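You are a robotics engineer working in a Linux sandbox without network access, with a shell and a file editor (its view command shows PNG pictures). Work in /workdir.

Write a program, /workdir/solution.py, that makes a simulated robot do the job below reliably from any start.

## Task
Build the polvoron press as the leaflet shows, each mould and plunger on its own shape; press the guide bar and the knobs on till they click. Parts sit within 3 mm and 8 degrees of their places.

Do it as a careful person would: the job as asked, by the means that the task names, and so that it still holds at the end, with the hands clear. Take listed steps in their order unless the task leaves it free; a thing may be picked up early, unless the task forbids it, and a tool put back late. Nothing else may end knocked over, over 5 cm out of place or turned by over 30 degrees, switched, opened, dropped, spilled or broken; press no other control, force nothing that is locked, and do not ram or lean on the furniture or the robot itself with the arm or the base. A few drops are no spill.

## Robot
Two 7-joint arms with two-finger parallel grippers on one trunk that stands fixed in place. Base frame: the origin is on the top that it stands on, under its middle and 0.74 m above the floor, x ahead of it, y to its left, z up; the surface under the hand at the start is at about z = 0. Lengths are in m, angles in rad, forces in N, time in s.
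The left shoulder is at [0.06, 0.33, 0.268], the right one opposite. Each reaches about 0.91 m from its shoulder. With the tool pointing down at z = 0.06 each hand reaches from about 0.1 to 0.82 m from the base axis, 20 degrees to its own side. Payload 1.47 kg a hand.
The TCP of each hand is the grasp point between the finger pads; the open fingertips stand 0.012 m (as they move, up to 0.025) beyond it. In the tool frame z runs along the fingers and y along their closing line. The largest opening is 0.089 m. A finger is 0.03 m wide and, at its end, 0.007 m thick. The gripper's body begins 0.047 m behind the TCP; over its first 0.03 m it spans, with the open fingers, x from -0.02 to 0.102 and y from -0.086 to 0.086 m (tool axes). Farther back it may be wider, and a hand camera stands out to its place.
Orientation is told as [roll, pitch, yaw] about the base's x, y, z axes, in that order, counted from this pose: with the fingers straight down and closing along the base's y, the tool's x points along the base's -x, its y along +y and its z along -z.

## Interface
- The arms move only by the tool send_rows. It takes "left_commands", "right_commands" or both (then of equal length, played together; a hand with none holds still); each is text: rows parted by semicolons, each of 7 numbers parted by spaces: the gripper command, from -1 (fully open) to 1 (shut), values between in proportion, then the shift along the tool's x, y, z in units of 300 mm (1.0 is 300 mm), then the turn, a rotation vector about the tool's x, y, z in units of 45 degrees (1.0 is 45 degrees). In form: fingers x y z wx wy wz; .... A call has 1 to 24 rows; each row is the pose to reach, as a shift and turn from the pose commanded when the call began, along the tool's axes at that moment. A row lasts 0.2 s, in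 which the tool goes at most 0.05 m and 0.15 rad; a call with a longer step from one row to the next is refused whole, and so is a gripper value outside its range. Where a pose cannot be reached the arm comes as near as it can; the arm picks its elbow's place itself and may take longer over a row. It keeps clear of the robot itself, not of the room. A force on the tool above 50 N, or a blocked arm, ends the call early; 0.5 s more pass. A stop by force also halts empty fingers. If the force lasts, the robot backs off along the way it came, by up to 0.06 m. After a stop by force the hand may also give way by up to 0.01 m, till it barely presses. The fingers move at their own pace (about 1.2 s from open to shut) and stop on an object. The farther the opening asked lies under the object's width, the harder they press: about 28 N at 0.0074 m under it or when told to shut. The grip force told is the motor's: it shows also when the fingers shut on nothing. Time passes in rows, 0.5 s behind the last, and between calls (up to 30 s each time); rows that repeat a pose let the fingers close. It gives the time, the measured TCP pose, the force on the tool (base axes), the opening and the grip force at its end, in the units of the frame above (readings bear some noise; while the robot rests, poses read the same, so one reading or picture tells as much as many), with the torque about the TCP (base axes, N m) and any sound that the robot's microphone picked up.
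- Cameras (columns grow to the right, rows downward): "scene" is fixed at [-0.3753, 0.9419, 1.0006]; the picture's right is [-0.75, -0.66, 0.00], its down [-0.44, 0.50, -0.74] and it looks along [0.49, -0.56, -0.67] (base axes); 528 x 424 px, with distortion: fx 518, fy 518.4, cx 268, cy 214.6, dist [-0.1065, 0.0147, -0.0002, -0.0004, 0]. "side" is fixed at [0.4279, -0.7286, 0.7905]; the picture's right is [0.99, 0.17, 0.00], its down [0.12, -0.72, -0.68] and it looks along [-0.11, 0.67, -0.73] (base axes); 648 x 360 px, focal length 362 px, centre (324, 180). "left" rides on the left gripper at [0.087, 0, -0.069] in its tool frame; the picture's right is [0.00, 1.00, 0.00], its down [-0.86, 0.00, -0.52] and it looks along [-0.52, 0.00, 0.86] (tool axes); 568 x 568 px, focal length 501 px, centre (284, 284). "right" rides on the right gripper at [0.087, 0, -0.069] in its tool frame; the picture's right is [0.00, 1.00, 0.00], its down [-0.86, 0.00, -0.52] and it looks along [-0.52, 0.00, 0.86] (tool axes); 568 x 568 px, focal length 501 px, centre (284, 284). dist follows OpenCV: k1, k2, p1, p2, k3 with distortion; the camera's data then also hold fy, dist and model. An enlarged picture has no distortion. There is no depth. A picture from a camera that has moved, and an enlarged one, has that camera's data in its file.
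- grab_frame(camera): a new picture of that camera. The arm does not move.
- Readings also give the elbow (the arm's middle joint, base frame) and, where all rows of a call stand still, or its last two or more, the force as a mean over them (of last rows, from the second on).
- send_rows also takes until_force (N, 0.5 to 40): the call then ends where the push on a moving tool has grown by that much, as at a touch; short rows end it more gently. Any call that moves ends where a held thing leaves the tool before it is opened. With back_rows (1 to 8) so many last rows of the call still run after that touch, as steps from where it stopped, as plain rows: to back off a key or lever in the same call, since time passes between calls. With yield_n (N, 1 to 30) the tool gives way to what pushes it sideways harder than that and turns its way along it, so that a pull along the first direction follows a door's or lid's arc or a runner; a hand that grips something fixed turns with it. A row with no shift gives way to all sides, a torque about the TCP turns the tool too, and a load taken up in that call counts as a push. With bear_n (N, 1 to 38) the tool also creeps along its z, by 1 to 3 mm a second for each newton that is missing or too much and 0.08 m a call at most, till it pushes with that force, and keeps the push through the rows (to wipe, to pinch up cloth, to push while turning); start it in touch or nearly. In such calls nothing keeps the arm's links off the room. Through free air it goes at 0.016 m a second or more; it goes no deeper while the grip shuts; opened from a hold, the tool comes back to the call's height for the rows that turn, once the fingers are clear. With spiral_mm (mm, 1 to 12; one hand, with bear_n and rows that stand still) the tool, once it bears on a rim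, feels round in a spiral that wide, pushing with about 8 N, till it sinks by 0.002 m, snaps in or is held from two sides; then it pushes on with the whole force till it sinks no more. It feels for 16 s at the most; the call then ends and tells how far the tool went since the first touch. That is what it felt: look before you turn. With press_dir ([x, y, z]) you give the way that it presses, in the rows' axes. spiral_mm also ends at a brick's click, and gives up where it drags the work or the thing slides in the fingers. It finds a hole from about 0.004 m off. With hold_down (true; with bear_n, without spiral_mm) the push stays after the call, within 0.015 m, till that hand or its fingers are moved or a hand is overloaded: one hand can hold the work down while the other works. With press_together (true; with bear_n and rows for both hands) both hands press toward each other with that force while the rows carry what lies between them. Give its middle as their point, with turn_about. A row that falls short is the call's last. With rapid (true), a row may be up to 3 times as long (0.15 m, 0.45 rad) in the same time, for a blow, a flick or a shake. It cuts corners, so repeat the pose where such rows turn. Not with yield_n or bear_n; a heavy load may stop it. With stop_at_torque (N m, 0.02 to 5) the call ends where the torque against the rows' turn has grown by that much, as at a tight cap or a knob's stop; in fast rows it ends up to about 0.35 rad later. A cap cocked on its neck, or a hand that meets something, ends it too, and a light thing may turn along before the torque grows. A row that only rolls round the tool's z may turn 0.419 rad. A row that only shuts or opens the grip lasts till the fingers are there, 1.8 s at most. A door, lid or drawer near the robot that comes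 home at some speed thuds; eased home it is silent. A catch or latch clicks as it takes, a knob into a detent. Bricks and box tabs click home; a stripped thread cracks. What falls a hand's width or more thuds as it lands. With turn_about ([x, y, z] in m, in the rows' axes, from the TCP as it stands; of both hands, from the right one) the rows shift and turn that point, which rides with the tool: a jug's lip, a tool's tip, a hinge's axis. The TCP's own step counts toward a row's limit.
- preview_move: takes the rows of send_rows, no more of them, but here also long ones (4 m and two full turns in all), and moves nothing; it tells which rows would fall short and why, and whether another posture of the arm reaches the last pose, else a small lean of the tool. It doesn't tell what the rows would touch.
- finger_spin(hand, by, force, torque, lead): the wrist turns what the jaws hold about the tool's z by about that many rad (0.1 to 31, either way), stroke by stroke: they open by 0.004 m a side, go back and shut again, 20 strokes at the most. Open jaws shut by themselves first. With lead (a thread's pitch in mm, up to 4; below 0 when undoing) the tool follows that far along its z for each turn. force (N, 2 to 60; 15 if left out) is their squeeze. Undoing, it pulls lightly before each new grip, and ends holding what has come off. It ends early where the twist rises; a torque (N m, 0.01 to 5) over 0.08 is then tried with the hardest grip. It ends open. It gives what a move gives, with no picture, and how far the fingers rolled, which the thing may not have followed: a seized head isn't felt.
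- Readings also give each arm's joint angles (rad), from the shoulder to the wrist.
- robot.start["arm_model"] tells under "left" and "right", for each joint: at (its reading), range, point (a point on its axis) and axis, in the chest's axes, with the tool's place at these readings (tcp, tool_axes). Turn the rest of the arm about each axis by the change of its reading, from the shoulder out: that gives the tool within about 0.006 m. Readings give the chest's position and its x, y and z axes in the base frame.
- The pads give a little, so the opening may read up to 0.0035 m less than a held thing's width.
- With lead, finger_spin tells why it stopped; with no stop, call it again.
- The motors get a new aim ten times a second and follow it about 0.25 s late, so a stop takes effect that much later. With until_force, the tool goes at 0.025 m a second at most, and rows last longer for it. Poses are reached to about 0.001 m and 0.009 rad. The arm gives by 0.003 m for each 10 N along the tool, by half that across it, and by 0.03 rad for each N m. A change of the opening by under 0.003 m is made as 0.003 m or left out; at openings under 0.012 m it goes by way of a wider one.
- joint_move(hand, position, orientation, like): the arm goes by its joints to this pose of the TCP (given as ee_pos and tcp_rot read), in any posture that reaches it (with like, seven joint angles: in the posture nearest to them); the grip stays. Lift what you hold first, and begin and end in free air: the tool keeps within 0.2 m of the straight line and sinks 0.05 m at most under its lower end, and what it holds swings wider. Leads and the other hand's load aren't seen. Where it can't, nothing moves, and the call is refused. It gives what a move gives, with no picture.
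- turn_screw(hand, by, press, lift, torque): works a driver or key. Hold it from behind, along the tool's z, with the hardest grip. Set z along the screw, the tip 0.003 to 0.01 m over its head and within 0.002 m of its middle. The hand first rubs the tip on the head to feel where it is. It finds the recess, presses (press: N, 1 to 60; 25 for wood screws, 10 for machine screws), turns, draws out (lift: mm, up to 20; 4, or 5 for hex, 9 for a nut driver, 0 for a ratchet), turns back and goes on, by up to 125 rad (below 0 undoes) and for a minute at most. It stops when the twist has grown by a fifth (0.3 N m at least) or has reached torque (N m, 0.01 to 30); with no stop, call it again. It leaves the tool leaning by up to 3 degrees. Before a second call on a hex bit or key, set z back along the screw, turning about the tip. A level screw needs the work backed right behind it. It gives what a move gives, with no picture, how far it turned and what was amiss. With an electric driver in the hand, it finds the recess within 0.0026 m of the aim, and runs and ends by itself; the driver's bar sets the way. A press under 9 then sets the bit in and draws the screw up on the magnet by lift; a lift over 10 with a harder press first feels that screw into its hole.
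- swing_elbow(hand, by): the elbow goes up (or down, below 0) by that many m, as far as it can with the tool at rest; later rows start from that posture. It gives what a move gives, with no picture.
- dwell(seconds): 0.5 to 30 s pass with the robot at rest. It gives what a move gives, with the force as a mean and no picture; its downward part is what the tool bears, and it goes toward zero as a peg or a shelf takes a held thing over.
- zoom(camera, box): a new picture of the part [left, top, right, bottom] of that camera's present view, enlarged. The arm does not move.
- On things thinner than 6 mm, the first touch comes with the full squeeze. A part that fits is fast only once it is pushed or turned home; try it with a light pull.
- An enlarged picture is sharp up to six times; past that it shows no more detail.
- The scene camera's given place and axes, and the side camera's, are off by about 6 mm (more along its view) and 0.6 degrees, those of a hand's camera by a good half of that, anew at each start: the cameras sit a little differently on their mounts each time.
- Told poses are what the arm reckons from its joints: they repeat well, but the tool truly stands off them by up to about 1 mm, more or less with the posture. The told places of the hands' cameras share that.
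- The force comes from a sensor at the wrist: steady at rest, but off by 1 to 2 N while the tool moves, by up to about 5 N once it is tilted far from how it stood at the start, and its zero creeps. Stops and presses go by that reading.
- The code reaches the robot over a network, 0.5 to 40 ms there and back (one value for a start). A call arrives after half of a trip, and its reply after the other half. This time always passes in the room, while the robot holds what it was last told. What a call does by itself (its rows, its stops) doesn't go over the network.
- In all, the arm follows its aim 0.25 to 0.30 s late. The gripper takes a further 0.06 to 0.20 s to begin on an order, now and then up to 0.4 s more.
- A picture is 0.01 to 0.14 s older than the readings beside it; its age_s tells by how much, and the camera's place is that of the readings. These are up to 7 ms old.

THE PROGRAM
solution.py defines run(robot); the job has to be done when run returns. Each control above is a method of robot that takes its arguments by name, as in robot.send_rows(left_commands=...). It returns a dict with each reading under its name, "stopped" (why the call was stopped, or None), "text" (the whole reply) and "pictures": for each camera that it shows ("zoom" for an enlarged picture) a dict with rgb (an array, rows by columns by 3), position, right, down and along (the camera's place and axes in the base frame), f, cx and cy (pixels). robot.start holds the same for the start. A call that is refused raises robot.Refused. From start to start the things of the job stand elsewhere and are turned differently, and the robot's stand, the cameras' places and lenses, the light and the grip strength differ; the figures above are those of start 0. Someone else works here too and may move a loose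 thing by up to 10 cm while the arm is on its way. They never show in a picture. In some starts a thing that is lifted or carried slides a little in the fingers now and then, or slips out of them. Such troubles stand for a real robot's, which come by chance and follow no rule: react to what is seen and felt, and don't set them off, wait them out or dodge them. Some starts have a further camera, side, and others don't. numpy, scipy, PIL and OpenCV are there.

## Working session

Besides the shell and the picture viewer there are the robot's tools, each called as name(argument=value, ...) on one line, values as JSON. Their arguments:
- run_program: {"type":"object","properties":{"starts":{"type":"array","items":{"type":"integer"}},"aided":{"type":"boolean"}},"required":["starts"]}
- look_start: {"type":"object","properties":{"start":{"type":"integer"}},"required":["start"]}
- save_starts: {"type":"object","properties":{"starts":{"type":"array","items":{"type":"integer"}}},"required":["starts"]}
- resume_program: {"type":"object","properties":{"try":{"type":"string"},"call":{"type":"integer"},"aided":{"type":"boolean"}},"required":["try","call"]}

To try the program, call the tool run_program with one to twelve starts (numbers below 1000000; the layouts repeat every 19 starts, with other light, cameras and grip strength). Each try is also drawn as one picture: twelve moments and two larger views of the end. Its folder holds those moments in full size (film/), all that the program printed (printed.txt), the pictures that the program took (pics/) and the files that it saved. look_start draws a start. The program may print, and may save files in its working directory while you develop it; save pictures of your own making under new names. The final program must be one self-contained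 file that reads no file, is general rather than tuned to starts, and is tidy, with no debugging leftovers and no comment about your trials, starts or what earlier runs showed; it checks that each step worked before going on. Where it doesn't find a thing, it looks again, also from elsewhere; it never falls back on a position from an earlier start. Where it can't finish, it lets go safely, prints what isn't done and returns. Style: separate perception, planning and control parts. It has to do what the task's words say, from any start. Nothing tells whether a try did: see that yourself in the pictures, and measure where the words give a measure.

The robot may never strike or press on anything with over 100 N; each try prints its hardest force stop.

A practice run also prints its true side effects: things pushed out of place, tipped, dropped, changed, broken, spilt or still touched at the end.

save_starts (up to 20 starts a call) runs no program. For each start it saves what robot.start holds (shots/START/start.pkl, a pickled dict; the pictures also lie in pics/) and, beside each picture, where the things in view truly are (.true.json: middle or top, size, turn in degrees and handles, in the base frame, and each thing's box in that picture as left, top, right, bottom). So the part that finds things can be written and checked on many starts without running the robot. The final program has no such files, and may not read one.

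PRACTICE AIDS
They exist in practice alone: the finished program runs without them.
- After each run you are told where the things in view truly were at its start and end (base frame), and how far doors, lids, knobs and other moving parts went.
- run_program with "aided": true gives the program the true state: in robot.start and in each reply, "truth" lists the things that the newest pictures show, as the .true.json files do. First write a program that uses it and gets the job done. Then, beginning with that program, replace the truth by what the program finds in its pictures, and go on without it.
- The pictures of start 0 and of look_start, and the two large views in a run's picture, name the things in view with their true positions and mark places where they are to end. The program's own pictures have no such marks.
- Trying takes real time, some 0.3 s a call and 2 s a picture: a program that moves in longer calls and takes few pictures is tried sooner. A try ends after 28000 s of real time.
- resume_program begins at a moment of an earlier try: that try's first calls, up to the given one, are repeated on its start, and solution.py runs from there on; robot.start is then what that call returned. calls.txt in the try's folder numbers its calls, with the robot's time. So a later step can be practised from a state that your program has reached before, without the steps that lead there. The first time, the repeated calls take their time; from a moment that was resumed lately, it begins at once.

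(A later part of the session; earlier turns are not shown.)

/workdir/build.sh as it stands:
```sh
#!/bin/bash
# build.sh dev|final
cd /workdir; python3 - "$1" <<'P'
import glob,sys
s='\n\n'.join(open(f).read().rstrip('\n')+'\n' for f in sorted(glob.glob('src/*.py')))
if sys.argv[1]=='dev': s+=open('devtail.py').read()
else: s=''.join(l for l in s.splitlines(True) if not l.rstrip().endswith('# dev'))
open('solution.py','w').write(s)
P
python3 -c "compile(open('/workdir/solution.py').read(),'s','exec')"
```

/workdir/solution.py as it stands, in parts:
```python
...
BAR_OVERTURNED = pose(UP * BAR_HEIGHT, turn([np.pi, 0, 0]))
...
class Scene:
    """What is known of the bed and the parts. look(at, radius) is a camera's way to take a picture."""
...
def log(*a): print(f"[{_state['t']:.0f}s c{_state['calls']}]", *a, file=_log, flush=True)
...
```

```bash
cd /workdir; cat src/d3_scene.py src/f1_arm.py; cat devtail.py
```

```text
STANDING = np.array([4 * MM, 4 * MM, 3 * MM, 1e-3, 1e-3, 0.15])
LEANING = np.array([4 * MM, 4 * MM, 6 * MM, 0.04, 0.08, 0.05])
TOPPLED = np.array([5 * MM, 5 * MM, 4 * MM, 0.12, 0.12, 0.12])
FALLEN_AT_REST = np.array([4 * MM, 4 * MM, 0.5 * MM, 0.02, 0.02, 0.06])
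IN_HAND = np.array([3 * MM, 3 * MM, 1.5 * MM, 0.05, 0.015, 0.05])
BED_AT_REST = np.array([2 * MM, 2 * MM, 0.7 * MM, 1e-3, 1e-3, 0.004])


@dataclass(frozen=True)
class Room:
    """The space in which the hands move freely, and which opens out with height. Furniture may stand beyond it."""
    right: float = -0.38
    left: float = 0.38
    far: float = 0.51

    def overhang(self, points):
        """How far the points stand out of it."""
        x, y, z = np.atleast_2d(points).T
        return max((x - self.far - 0.6 * z).max(), self.right - y.min(), y.max() - self.left)


def variations(part, guess, roll_step, tips):
    """The guess, also tipped either way by each rotation vector and, given a step, rolled about the part's axis."""
    rolls = np.arange(0, part.period, roll_step) if roll_step and part.period else [0]
    return [turned_about(guess @ upright(0, 0, 0, roll), part.middle(guess), tip)
            for roll in rolls for tip in (np.zeros(3), *tips, *np.negative(tips))]


def nearest_turn(part, seat, like):
    """The seat in that one of its fitting turns which is nearest to the pose like."""
    offset = yaw_of(inverse(seat) @ like)
    return seat @ upright(0, 0, 0, offset - wrap(offset, part.period) if part.period else offset)


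def strayed(last, x, y):
    """How far a spot lies from the pose in which a part was last seen, if it ever was."""
    return 0.0 if last is None else np.hypot(x - last[0, 3], y - last[1, 3])


class Scene:
    """What is known of the bed and the parts. look(at, radius) is a camera's way to take a picture."""

    def __init__(self):
        self.parts, self.bed, self._assemblies = kit(), None, {}
        self.level_spots, self.room, self.bar_lay_at = [], Room(), None

    def loose(self):
        return [part for part in self.parts if not part.fitted]

    def missing(self):
        return [part for part in self.loose() if part.pose is None]

    def seat_of(self, part):
        return self.bed @ part.seat

    def assembly(self, without=None):
        """The bed with all that is fitted to it, as one model."""
        fitted = tuple(part for part in self.parts if part.fitted and part is not without)
        if fitted not in self._assemblies:
            self._assemblies[fitted] = functools.reduce(lambda m, p: m.include(p.model, p.seat), fitted, bed_model())
        return self._assemblies[fitted]

    def things(self, without=None):
        """(model, pose) of everything known on the table."""
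        things = [(p.model, p.pose) for p in self.loose() if p.pose is not None and p is not without]
        return things + ([(self.assembly(without), self.bed)] if self.bed is not None else [])

    def near(self, place, radius, without=None):
        """The things that come within radius of a place."""
        return [(model, at) for model, at in self.things(without)
                if np.linalg.norm(carry(at, model.skin)[:, :2] - place[:2, 3], axis=1).min() < radius]

    def widen_room(self):
        """Lets the hands go a little beyond where the bed and the parts are now seen to stand."""
        spots = np.array([part.pose[:3, 3] for part in self.parts if part.pose is not None]).reshape(-1, 3)
        sides = np.r_[self.room.right, self.room.left, self.bed[1, 3] + (-0.5, 0.5), spots[:, 1] - 0.15, spots[:, 1] + 0.15]
        self.room = Room(sides.min(), sides.max(), max([self.room.far, *spots[:, 0] + 0.04]))

    def on_bed(self, x, y):
        return self.bed is not None and (np.abs(carry(inverse(self.bed), [x, y, 0])[:2]) < (0.165, 0.058)).all()

    def beside_bed(self):
        """Spots on the bare table along the bed's long sides."""
        return [carry(at_height(self.bed, 0), [0, y, 0]) for y in (-0.14, -0.11, 0.11, 0.14)]

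    def taken(self, x, y):
        return self.on_bed(x, y) or any(
            np.hypot(*(p.pose[:2, 3] - (x, y))) < 22 * MM for p in self.loose() if p.pose is not None and p.kind is not BAR)

    def seek_bed(self, look):
        bed = find_bed(look(), self.assembly())
        self.bed = self.bed if bed is None else bed
        return bed is not None

    def survey(self, look):
        """Seeks the missing parts in one whole picture, checks each find enlarged, and gives those still missing."""
        view = look()
        for kind in (MOULD, KNOB, PLUNGER, BAR):
            wanted = [part for part in self.missing() if part.kind is kind]
            if wanted and kind is BAR:
                self._seek_bar(view, look, wanted[0])
            elif wanted:
                self._seek_standing(view, look, wanted)
        return self.missing()

    def _seek_bar(self, view, look, bar):
        best = Fit(None)
        for find in (find_bar_by_holes, find_bar_by_colour):
            guess = find(view, self.taken) if best.score < 0.85 else None
            if guess is not None:
                best = max(best, self._fit_bar(bar, guess, look), key=lambda fit: fit.score)
                log('    bar', round(best.score, 2), desc(best.pose))  # dev
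        bar.pose = best.pose if best.good() else None
        if best.good() and not stands(bar.pose):
            self._tell_bar_top(bar)
        elif best.good():
            self.bar_lay_at = bar.pose

    def _tell_bar_top(self, bar):
        """The broad faces look alike. A bar on its edge most likely has its top toward the side to which it fell."""
        fell_from = self.bed if self.bar_lay_at is None else self.bar_lay_at
        if bar.pose[:2, 2] @ (bar.middle(bar.pose)[:2] - fell_from[:2, 3]) < 0:
            bar.pose = bar.pose @ BAR_OVERTURNED

    def seek_on_seat(self, part, look, last):
        """Tells whether a part that was last seen over its seat has come down onto it."""
        seat = nearest_turn(part, self.seat_of(part), last)
        fit = self.seating(part, seat, look) if strayed(last, *seat[:2, 3]) < 0.02 else Fit(seat)
        coloured = not part.colour or colour_at(look(), pose(part.middle(fit.pose)), KNOB_RADIUS) == part.colour
        part.pose = fit.pose if fit.good(0.75) and coloured else None
        return part.pose is not None

    def _seek_standing(self, view, look, wanted):
        kind = wanted[0].kind
        top = TopView(view, kind.outline_z + 3 * MM)
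        spots = [spot for shape in {part.shape for part in wanted}
                 for spot in top.matches(shape.outlines(kind.outline_grows), shape.period, 10, 0.62 if kind is MOULD else 0.42)]
        failed = []
        for _, x, y, _ in sorted(spots, reverse=True):
            left = [part for part in wanted if part.pose is None]
            if kind is KNOB:
                left = [p for p in left if p.colour == colour_at(view, upright(x, y, 20 * MM), KNOB_RADIUS)]
            if left and len(failed) < 6 and not self.taken(x, y) and all(np.hypot(x - a, y - b) > 0.012 for a, b in failed):
                part, fit = self._identify(look(np.array([x, y, kind.height / 2]), 0.03 + kind.height / 3), x, y, left)
                if part in left and fit.good(0.72):
                    part.pose = fit.pose
                    self.level_spots.append(fit.pose[:3, 3])
                else:
                    failed.append((x, y))

    def _identify(self, view, x, y, wanted):
        """Which part stands at a spot: one of the wanted ones, or another that might be taken for them."""
        alike = [MOULD] if wanted[0].kind is MOULD else [PLUNGER]
        rivals = [part for part in self.parts if part.kind in alike]
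        if wanted[0].kind is not MOULD:
            rivals.append(wanted[0] if wanted[0].kind is KNOB else self.parts[-1])
        fits = {part: self.fit_standing(part, view, upright(x, y, 3 * MM), 6 * MM, True) for part in rivals}
        part = max(fits, key=lambda p: fits[p].rank)
        whole = view.shows(carry(fits[part].pose, part.model.skin)).mean() > 0.85
        log('    identify', part.name, round(fits[part].score, 2), whole, desc(fits[part].pose))  # dev
        return part if whole else None, fits[part]

    def fit_standing(self, part, view, guess, span, any_yaw=False):
        yaws = np.arange(0, part.period, 0.14) if any_yaw else np.array([0, -0.12, 0.12])
        starts = [guess @ upright(0, 0, 0, yaw) for yaw in (yaws if part.period else [0])]
        spread = STANDING if part.period else STANDING * [1, 1, 1, 1, 1, 1e-3]
        return best_fit(part.model, starts, view, span, spread, self.near(guess, 0.06, part), tries=4)

    def _resting_guesses(self, part, view, last):
        """Rough poses in which the part may stand or lie: on the table, across a rim, or on the bed."""
        rests = [(np.eye(3), part.period), (part.on_side, 2 * np.pi)] + [(FINGERS_DOWN, 0)] * (part.kind is KNOB)
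        for (rotation, period), level in itertools.product(rests, (3 * MM, 13 * MM, BOSS_Z)):
            place = part.resting(rotation, UP * level)
            outline, height = outline_from_above(part.model, place), part.middle(place)[2]
            if stands(place):
                outline, height = part.shape.outlines(part.kind.outline_grows), level + part.kind.outline_z + 3 * MM
            spots = [(merit - 0.6 * min(strayed(last, x, y), 0.2), x, y, yaw) for merit, x, y, yaw
                     in TopView(view, height, self.things(part)).matches(outline, period, 300, 0.15, crowded=True)
                     if (self.on_bed(x, y) if level == BOSS_Z else level > 3 * MM or not self.taken(x, y))
                     and self.room.overhang([x, y, 0.1]) < -0.02
                     and (not part.colour or colour_at(view, upright(x, y, height), KNOB_RADIUS) == part.colour)]
            lying = period > np.pi
            for _, x, y, yaw in sorted(spots, reverse=True)[:24 if lying else 4]:
                yield from (upright(x, y, 0, yaw + flip) @ place for flip in (0, np.pi)[:1 + lying])

    def is_another(self, part, place):
        """Whether this pose puts the part where another one is known to be."""
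        others = [(p, self.seat_of(p) if p.fitted else p.pose) for p in self.parts if p is not part and p.kind is part.kind]
        return any(np.linalg.norm(p.middle(at) - part.middle(place)) < 14 * MM for p, at in others if at is not None)

    def sight(self, part, look, last):
        """Seeks a part that may also lean, or lie on its side or its top, the likelier the nearer to its last pose.
        Gives the finds as (pose, enlarged view), the likeliest first."""
        def merit(fit):
            return fit.rank + fit.evenness - 1.5 * strayed(last, *fit.pose[:2, 3])

        view, finds, seen = look(), [], []
        rough = [best_fit(part.model, variations(part, guess, 0.4, [UP * 0.05]), view, 12 * MM, TOPPLED,
                          self.near(guess, 0.08, part), tries=3) for guess in self._resting_guesses(part, view, last)]
        for guess in sorted(rough, key=merit, reverse=True):
            ends = carry(guess.pose, np.outer([0, part.kind.height], UP))[:, :2]
            if len(seen) < 5 and not self.is_another(part, guess.pose) and all(np.abs(ends - e).max() > 6 * MM for e in seen):
                seen.append(ends)
                close = look(part.middle(guess.pose), part.span)
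                fit = self.fit_fallen(part, close, guess.pose)
                log('    sight', round(fit.score, 2), round(fit.evenness, 2), round(fit.rank, 2), desc(fit.pose))  # dev
                if fit.good() and fit.evenness > 0.45 and not self.is_another(part, fit.pose):
                    finds.append((fit, close))
        return [(fit.pose, close) for fit, close in sorted(finds, key=lambda find: -merit(find[0]))]

    def settle(self, part, guess, views):
        """Measures a sighted part in views from several sides; tells whether they agree that it is there."""
        fit = self._triangulate(part, guess, views)
        if part.kind is KNOB:
            flipped = self._triangulate(part, turned_about(fit.pose, part.middle(fit.pose), np.pi * fit.pose[:3, 1]), views)
            top_up, top_down = sorted([fit, flipped], key=lambda fit: tilt_of(fit.pose))
            log('    ends', [(round(f.score, 2), round(f.rank, 2), desc(f.pose)) for f in (fit, flipped)])  # dev
            bore_up = is_hole(views[0], top_down.pose, KNOB_BORE_RADIUS)
            fit = best_of([fit, flipped]) if tilt_of(top_up.pose) > 0.8 else top_down if bore_up else top_up
        log('    settle', round(fit.score, 2), round(fit.evenness, 2), round(fit.rank, 2), len(views), desc(fit.pose))  # dev
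        for view in views: snap('settle', view, [(part.model, fit.pose)], [])  # dev
        if fit.good() and -6 * MM < part.lowest(fit.pose) < 0.05 and not self.is_another(part, fit.pose):
            part.pose = fit.pose
        return part.pose is not None

    def _triangulate(self, part, guess, views):
        """Fits the part in each view, puts it where the lines of sight cross, and refines it in all views together."""
        sights = [(view, fit) for view, fit in ((view, self.fit_fallen(part, view, guess)) for view in views)
                  if fit.good() and fit.evenness > 0.4]
        log('    sights', len(sights))  # dev
        if len(sights) < 2:
            return Fit(guess)
        middle, misses = crossing([view.camera[:3, 3] for view, _ in sights], [part.middle(fit.pose) for _, fit in sights])
        if np.abs(misses).max() > 4 * MM:
            return Fit(guess)
        views = [view.shifted(miss) for (view, _), miss in zip(sights, misses)]
        return best_of(refine(part.model, shifted(fit.pose, middle - part.middle(fit.pose)), views, TOPPLED,
                              self.near(guess, 0.08, part)) for _, fit in sights)

    def fit_fallen(self, part, view, guess):
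        starts, blockers = variations(part, guess, 0.2, np.eye(3) * 0.17), self.near(guess, 0.08, part)
        fit = best_fit(part.model, starts, view, 10 * MM, TOPPLED, blockers, tries=10, thorough=True)
        return at_best_depth(part.model, fit.pose, view, TOPPLED, blockers)

    def confirm(self, part, look):
        """Measures a loose part anew where it was last seen; tells whether it is there."""
        if part.kind is BAR:
            fit = self._fit_bar(part, part.pose, look)
        elif tilt_of(part.pose) > 0.06 or part.pose[2, 3] > 12 * MM:
            view, starts = look(part.middle(part.pose), part.span), variations(part, part.pose, None, [UP * 0.06])
            fit = best_fit(part.model, starts, view, 10 * MM, FALLEN_AT_REST, self.near(part.pose, 0.08, part))
            snap('fallen', view, [(part.model, fit.pose)], [])  # dev
        else:
            view = look(part.pose[:3, 3] + UP * part.kind.height / 3, 0.035 + part.kind.height / 4)
            fit = self.fit_standing(part, view, upright(*part.pose[:2, 3], 2 * MM, yaw_of(part.pose)), 10 * MM)
            if part.colour and colour_at(view, pose(part.middle(fit.pose)), KNOB_RADIUS) not in (part.colour, None):
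                fit.score = 0.0
        log('  confirm', round(fit.score, 2), desc(fit.pose))  # dev
        part.pose = fit.pose if fit.good() else part.pose
        return fit.good()

    def _fit_bar(self, part, guess, look):
        views = [look(carry(guess, [x, 0, BAR_HEIGHT]), 0.06) for x in (0, -0.11, 0.11)]
        blockers, axes = self.near(guess, 0.2, part), turn(UP * np.arctan2(guess[1, 0], guess[0, 0]))
        model, spread = (part.model, LEANING) if stands(guess) else (bar_model(1.0), BAR_AT_REST)
        start = best_fit(model, [guess], views[0], 10 * MM, spread, blockers, axes).pose
        if not stands(guess):
            start = shifted(start, axes[:, 0] * (axes[:, 0] @ (guess - start)[:3, 3]))
        fit = refine(model, start, views, spread, blockers, 3 * MM, axes)
        if not stands(guess): snap('bar', views[1], [(model, fit.pose)], [])  # dev
        return fit

    def fit_held(self, part, view, hold):
        """The part's pose in the base frame. It may have slid and tipped between the pads since it was held so."""
        axes, spread = np.roll(view.tool[:3, :3], 1, axis=1), IN_HAND * [1, 1, 1, 1 if part.period else 1e-3, 1, 1]
        blockers = [(self.assembly(part), self.bed)]
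        fit = refine(part.model, view.tool @ hold, [view], spread, blockers, axes=axes)
        if fit.score > 0.93 and difference(fit.pose, view.tool @ hold)[0] < 2 * MM:
            return fit
        pads = view.tool @ pose((0, 0, fingertip_reach(view.opening) - 8 * MM))
        for yaws in [(0,), (-0.3, -0.15, 0.15, 0.3)][:2 if part.period else 1]:
            slides = [pose((0, 0, 4 * MM), turn([0, pitch, 0]) @ turn(UP * yaw))
                      for pitch in np.linspace(-0.24, 0.24, 9) for yaw in yaws]
            starts = [pads @ slide @ inverse(pads) @ view.tool @ hold for slide in slides]
            slid = best_fit(part.model, starts, view, 13 * MM, spread, blockers, axes, tries=20, thorough=True)
            slid = at_best_depth(part.model, slid.pose, view, spread, blockers, axes)
            fit = slid if slid.rank > fit.rank + 0.03 else fit
            if fit.score > 0.88:
                break
        return fit

    def track_bed(self, views, blockers=(), without=None):
        """Measures the bed anew; tells whether it is still about where it was."""
        model, axes = self.assembly(without), self.bed[:3, :3]
        fit = refine(model, at_height(self.bed, 0), views, BED_AT_REST, blockers, axes=axes)
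        if fit.score < 0.6:
            starts = [at_height(self.bed, 0) @ upright(0, 0, 0, yaw) for yaw in (0, -0.04, 0.04)]
            start = best_fit(model, starts, views[0], 15 * MM, BED_AT_REST * [2, 2, 1, 1, 1, 10], blockers, axes).pose
            fit = max(fit, refine(model, start, views, BED_AT_REST * [1, 1, 1, 1, 1, 5], blockers, axes=axes), key=lambda f: f.score)
        if fit.good(0.45):
            self.bed = upright(*fit.pose[:3, 3], yaw_of(fit.pose))
        return fit

    def stem_offset(self, knob, look, blockers):
        """How far the top of the stem that takes the knob stands off its place."""
        place = self.bed @ at_height(knob.seat, BOSS_Z)
        view = look(carry(place, UP * 72 * MM), 0.02)
        fit = best_fit(stem_top_model(), [place], view, 3 * MM, [1.5 * MM, 1.5 * MM, 0.3 * MM, 1e-4, 1e-4, 1e-4], blockers)
        log('    stem', round(fit.score, 2), (fit.pose - place)[:3, 3] * 1000)  # dev
        return (fit.pose - place)[:3, 3] if fit.good(0.65) else np.zeros(3)

    def seating(self, part, seat, look):
        """The part as the camera sees it near the pose seat."""
        view = look(part.middle(seat), 0.06)
        spread = [2 * MM, 2 * MM, 3 * MM, 0.03, 0.03, 0.05 if part.period else 1e-4]
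        blockers = [(self.assembly(part), self.bed)] if part.kind is PLUNGER else []
        starts = [shifted(seat, UP * rise) for rise in (0, 3 * MM, 6 * MM)]
        fit = refine(part.model, seat, [view], spread, blockers, axes=seat[:3, :3])
        if fit.score < 0.8:
            fit = max(fit, best_fit(part.model, starts, view, 5 * MM, spread, blockers, seat[:3, :3]), key=lambda f: f.score)
        log('  seated', round(fit.score, 2), round(fit.support), desc(inverse(seat) @ fit.pose))  # dev
        snap('seated', view, [(part.model, fit.pose)], [])  # dev
        return fit
ROW_STEP, ROW_SWING, ROWS_PER_CALL = 0.048, 0.145, 24
GENTLY = {"step": 0.02, "swing": 0.04, "until_force": 10}
SIDE_GIVE, AXIAL_GIVE, MOST_BEARING = 0.15 * MM, 0.3 * MM, 38


class Arm:
    """One arm with its gripper and its camera. aim is where the tool was last sent, or last seen to be."""

    def __init__(self, robot, side):
        self.robot, self.side, self.reply = robot, side, robot.start
        self.kinematics = Kinematics(robot.start["arm_model"][side], np.array(robot.start["chest position"]))
        self.mount, self.fingers = CAMERA_MOUNT, -1.0
        self.focal = float(robot.start["pictures"][side]["f"])
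        self.picture_size = np.array(robot.start["pictures"][side]["rgb"].shape[1::-1])
        self.aim, self.at_rest, self.clicked = self.measured(), True, False

    def _take(self, reply):
        self.reply, self.at_rest = reply, False
        self.clicked |= any(word in str(reply.get("heard")) for word in ("snap", "click"))

    def reading(self, name):
        return np.array(self.reply[f"{self.side}_{name}"], float)

    def measured(self):
        return pose(self.reading("ee_pos"), Rotation.from_euler("xyz", self.reading("tcp_rot")).as_matrix() @ FINGERS_DOWN)

    @property
    def posture(self):
        return self.reading("joint angles")

    @property
    def opening(self):
        return float(self.reading("width"))

    @property
    def holds(self):
        return self.fingers == 1 and self.opening > 4 * MM

    def limbs(self):
        return self.kinematics.limbs(self.posture)

    def _commands(self, poses):
        steps = [inverse(self.aim) @ p for p in poses]
        rows = [[self.fingers, *(s[:3, 3] / 0.3), *(turn_vector(s[:3, :3]) / (np.pi / 4))] for s in steps]
        return {f"{self.side}_commands": ";".join(" ".join(f"{v:.5f}" for v in row) for row in rows)}

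    def play(self, poses, **options):
        """Sends the poses as rows; tells whether the last one was reached without a stop."""
        for first in range(0, len(poses), ROWS_PER_CALL):
            rows = poses[first:first + ROWS_PER_CALL]
            try:
                self._take(self.robot.send_rows(**self._commands(rows), **options))
            except self.robot.Refused:
                return False
            if not self._arrived(rows[-1]):
                return False
        return True

    def _arrived(self, goal):
        distance, angle = difference(goal, self.measured())
        arrived = not self.reply["stopped"] and distance < 6 * MM and angle < 0.05
        self.aim = goal if arrived else self.measured()
        return arrived

    def follow(self, path, step=ROW_STEP, swing=ROW_SWING, **options):
        return self.play(paced([self.aim, *path], step, swing), **options)

    def move(self, goal, step=ROW_STEP, **options):
        return self.follow([goal], step, **options)

    def bear_down(self, force, rows=6, **options):
        """Pushes straight down with the force, while easing whatever pushes the tool sideways."""
        eased = shifted(self.aim, self.reading("force") * (1, 1, 0) * SIDE_GIVE)
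        if force <= MOST_BEARING:
            self.play([eased] * rows, bear_n=force, press_dir=(-UP @ self.aim[:3, :3]).tolist(), **options)
        else:
            self.play([shifted(eased, -UP * min(force - self.reading("force")[2], 10) * AXIAL_GIVE)] * rows)
        self.aim = self.measured()

    def relax(self):
        """Takes back the push that the tool still exerts."""
        self.play([shifted(self.aim, self.reading("force") * (SIDE_GIVE, SIDE_GIVE, AXIAL_GIVE))])
        self.aim = self.measured()

    def open_to(self, opening):
        self.fingers = float(np.clip(1 - 2 * opening / FULL_OPENING, -1, 1))
        self.play([self.aim])

    def rest(self, seconds=0.5):
        self._take(self.robot.dwell(seconds=seconds))
        self.at_rest = True

    def travel(self, goal, room):
        """Goes to the goal by way of the free air above everything on the table, and within the room."""
        if self.aim[2, 3] < TRAVEL_Z - 5 * MM:
            self.move(at_height(self.aim, TRAVEL_Z))
        above = at_height(goal, max(goal[2, 3], TRAVEL_Z))
        posture, _ = best_posture(self.kinematics, above, 0)
        return posture is not None and self._cross_to(above, posture, room) and (goal[2, 3] >= TRAVEL_Z or self.move(goal))

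    def _cross_to(self, goal, posture, room):
        """Goes by the joints where that keeps the hand in the room, else along a line."""
        limit = max(sweep(room, [self.aim, goal]) + 0.015, 0.03)
        if sweep(room, [self.kinematics.tool_at(step) for step in np.linspace(self.posture, posture, 16)]) < limit:
            angles = Rotation.from_matrix(goal[:3, :3] @ FINGERS_DOWN).as_euler("xyz")
            with contextlib.suppress(self.robot.Refused):
                self._take(self.robot.joint_move(hand=self.side, position=goal[:3, 3].tolist(),
                                                 orientation=angles.tolist(), like=posture.tolist()))
                return self._arrived(goal)
        path = [*route(self.kinematics, straightened(self.aim), straightened(goal), posture[6] - self.posture[6]), goal]
        log('   by route', round(sweep(room, path), 3), round(limit, 3))  # dev
        return self.follow(path, **({} if sweep(room, path) < limit else GENTLY))

    def look(self, at=None, radius=0.04):
        """A picture from the hand's camera: the whole one, or enlarged around a point."""
        if not self.at_rest:
            self.rest()
        if at is None:
            picture = self.robot.grab_frame(camera=self.side)["pictures"][self.side]
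        else:
            point = carry(inverse(self.aim @ self.mount), at)
            scale = self.focal / max(point[2], 0.02)
            half = int(np.clip(radius * scale, self.picture_size.min() / 11.8, self.picture_size.min() / 2 - 1))
            middle = np.clip(point[:2] * scale + self.picture_size / 2, half, self.picture_size - half).astype(int)
            box = [int(v) for v in (*(middle - half), *(middle + half))]
            picture = self.robot.zoom(camera=self.side, box=box)["pictures"]["zoom"]
        self.aim = picture_pose(picture) @ inverse(CAMERA_MOUNT)
        return View(picture, self.aim, self.mount, self.opening)


# ---- development hooks ----
import pickle, time
np.set_printoptions(precision=2, suppress=True, linewidth=200)
_log = open('log.txt', 'w'); _state = {'t': 0, 'n': 0, 'calls': 0}
def log(*a): print(f"[{_state['t']:.0f}s c{_state['calls']}]", *a, file=_log, flush=True)
def desc(P): return '(%.1f %.1f %.1f y%.1f t%.1f)' % (*(P[:3, 3] * 1000), np.degrees(yaw_of(P)), np.degrees(tilt_of(P)))
def snap(name, v, items, others):
    _state['n'] += 1; name = f"v{_state['n']:03d}_{name}"
    cv2.imwrite(name + '.png', v.rgb[:, :, ::-1])
    pickle.dump(dict(tool=v.tool, camera=v.camera, opening=v.opening, f=v.focal, c=v.centre, extra=[P for _, P in items + others]), open(name + '.pkl', 'wb'))
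    im = v.rgb[:, :, ::-1].copy()
    for group, colour, blockers in ((items, (0, 255, 0), ()), (others, (255, 255, 0), items)):
        for M, P in group:
            for u in v.project(visible_edges(v, M, P, blockers)[0]): cv2.circle(im, tuple(np.round(u * 16).astype(int)), 16, colour, -1, cv2.LINE_AA, 4)
    cv2.imwrite(name + '_d.jpg', im)
_seen = {}; _hands = {}; _truth = {}
class Spy:
    def __init__(s, r): s.r = r; s.start = r.start; s.Refused = r.Refused; s.known = set(r.start) | {'truth'}
    def __getattr__(s, n):
        f = getattr(s.r, n)
        def g(**k):
            try: r = f(**k)
            except s.r.Refused as e: log('REFUSED', n, e); raise
            _state['t'] = r.get('time_s', _state['t']); _state['calls'] += 1
            for t in r.get('truth') or []:
                _truth[t['name']] = (np.array(t.get('centre', [0, 0, 0])) * 1000, t.get('tilt'), _state['calls'])
                m = np.array(t.get('centre', [0, 0, 0])); old = _seen.get(t['name'], m); _seen[t['name']] = m
                if np.linalg.norm(m - old) > 0.003 and min(np.linalg.norm(m - r.get(h + '_ee_pos', _hands.get(h, [9, 9, 9]))) for h in ('left', 'right')) > 0.06: log('   MOVED', t['name'], old * 1000, m * 1000, 'tilt', t.get('tilt'))
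            _hands.update({h: r[h + '_ee_pos'] for h in ('left', 'right') if h + '_ee_pos' in r})
            if r.get('stopped'): log('   stop', n, str(r['stopped'])[:110])
            if n not in ('zoom', 'grab_frame'):
                ex = {a: b for a, b in r.items() if a not in s.known and 'allow' not in a and 'mean force' not in a and 'changed by as much' not in str(b) and 'so far' not in a}
                if ex: log('   *', n, str(ex)[:400])
            return r
        return g
def experiment(*a): pass
_run = run
def run(robot): _run(Spy(robot))
```

```bash
cd /workdir; ./build.sh dev; cat >> solution.py <<'E'
_tell = Scene._tell_bar_top
def _wrong(self, bar):
    _tell(self, bar)
    if self.bar_lay_at is None: bar.pose = bar.pose @ BAR_OVERTURNED; log('FORCED wrong face')
Scene._tell_bar_top = _wrong
E
python3 -c "compile(open('/workdir/solution.py').read(),'s','exec')"
```

```text
(no output)
```

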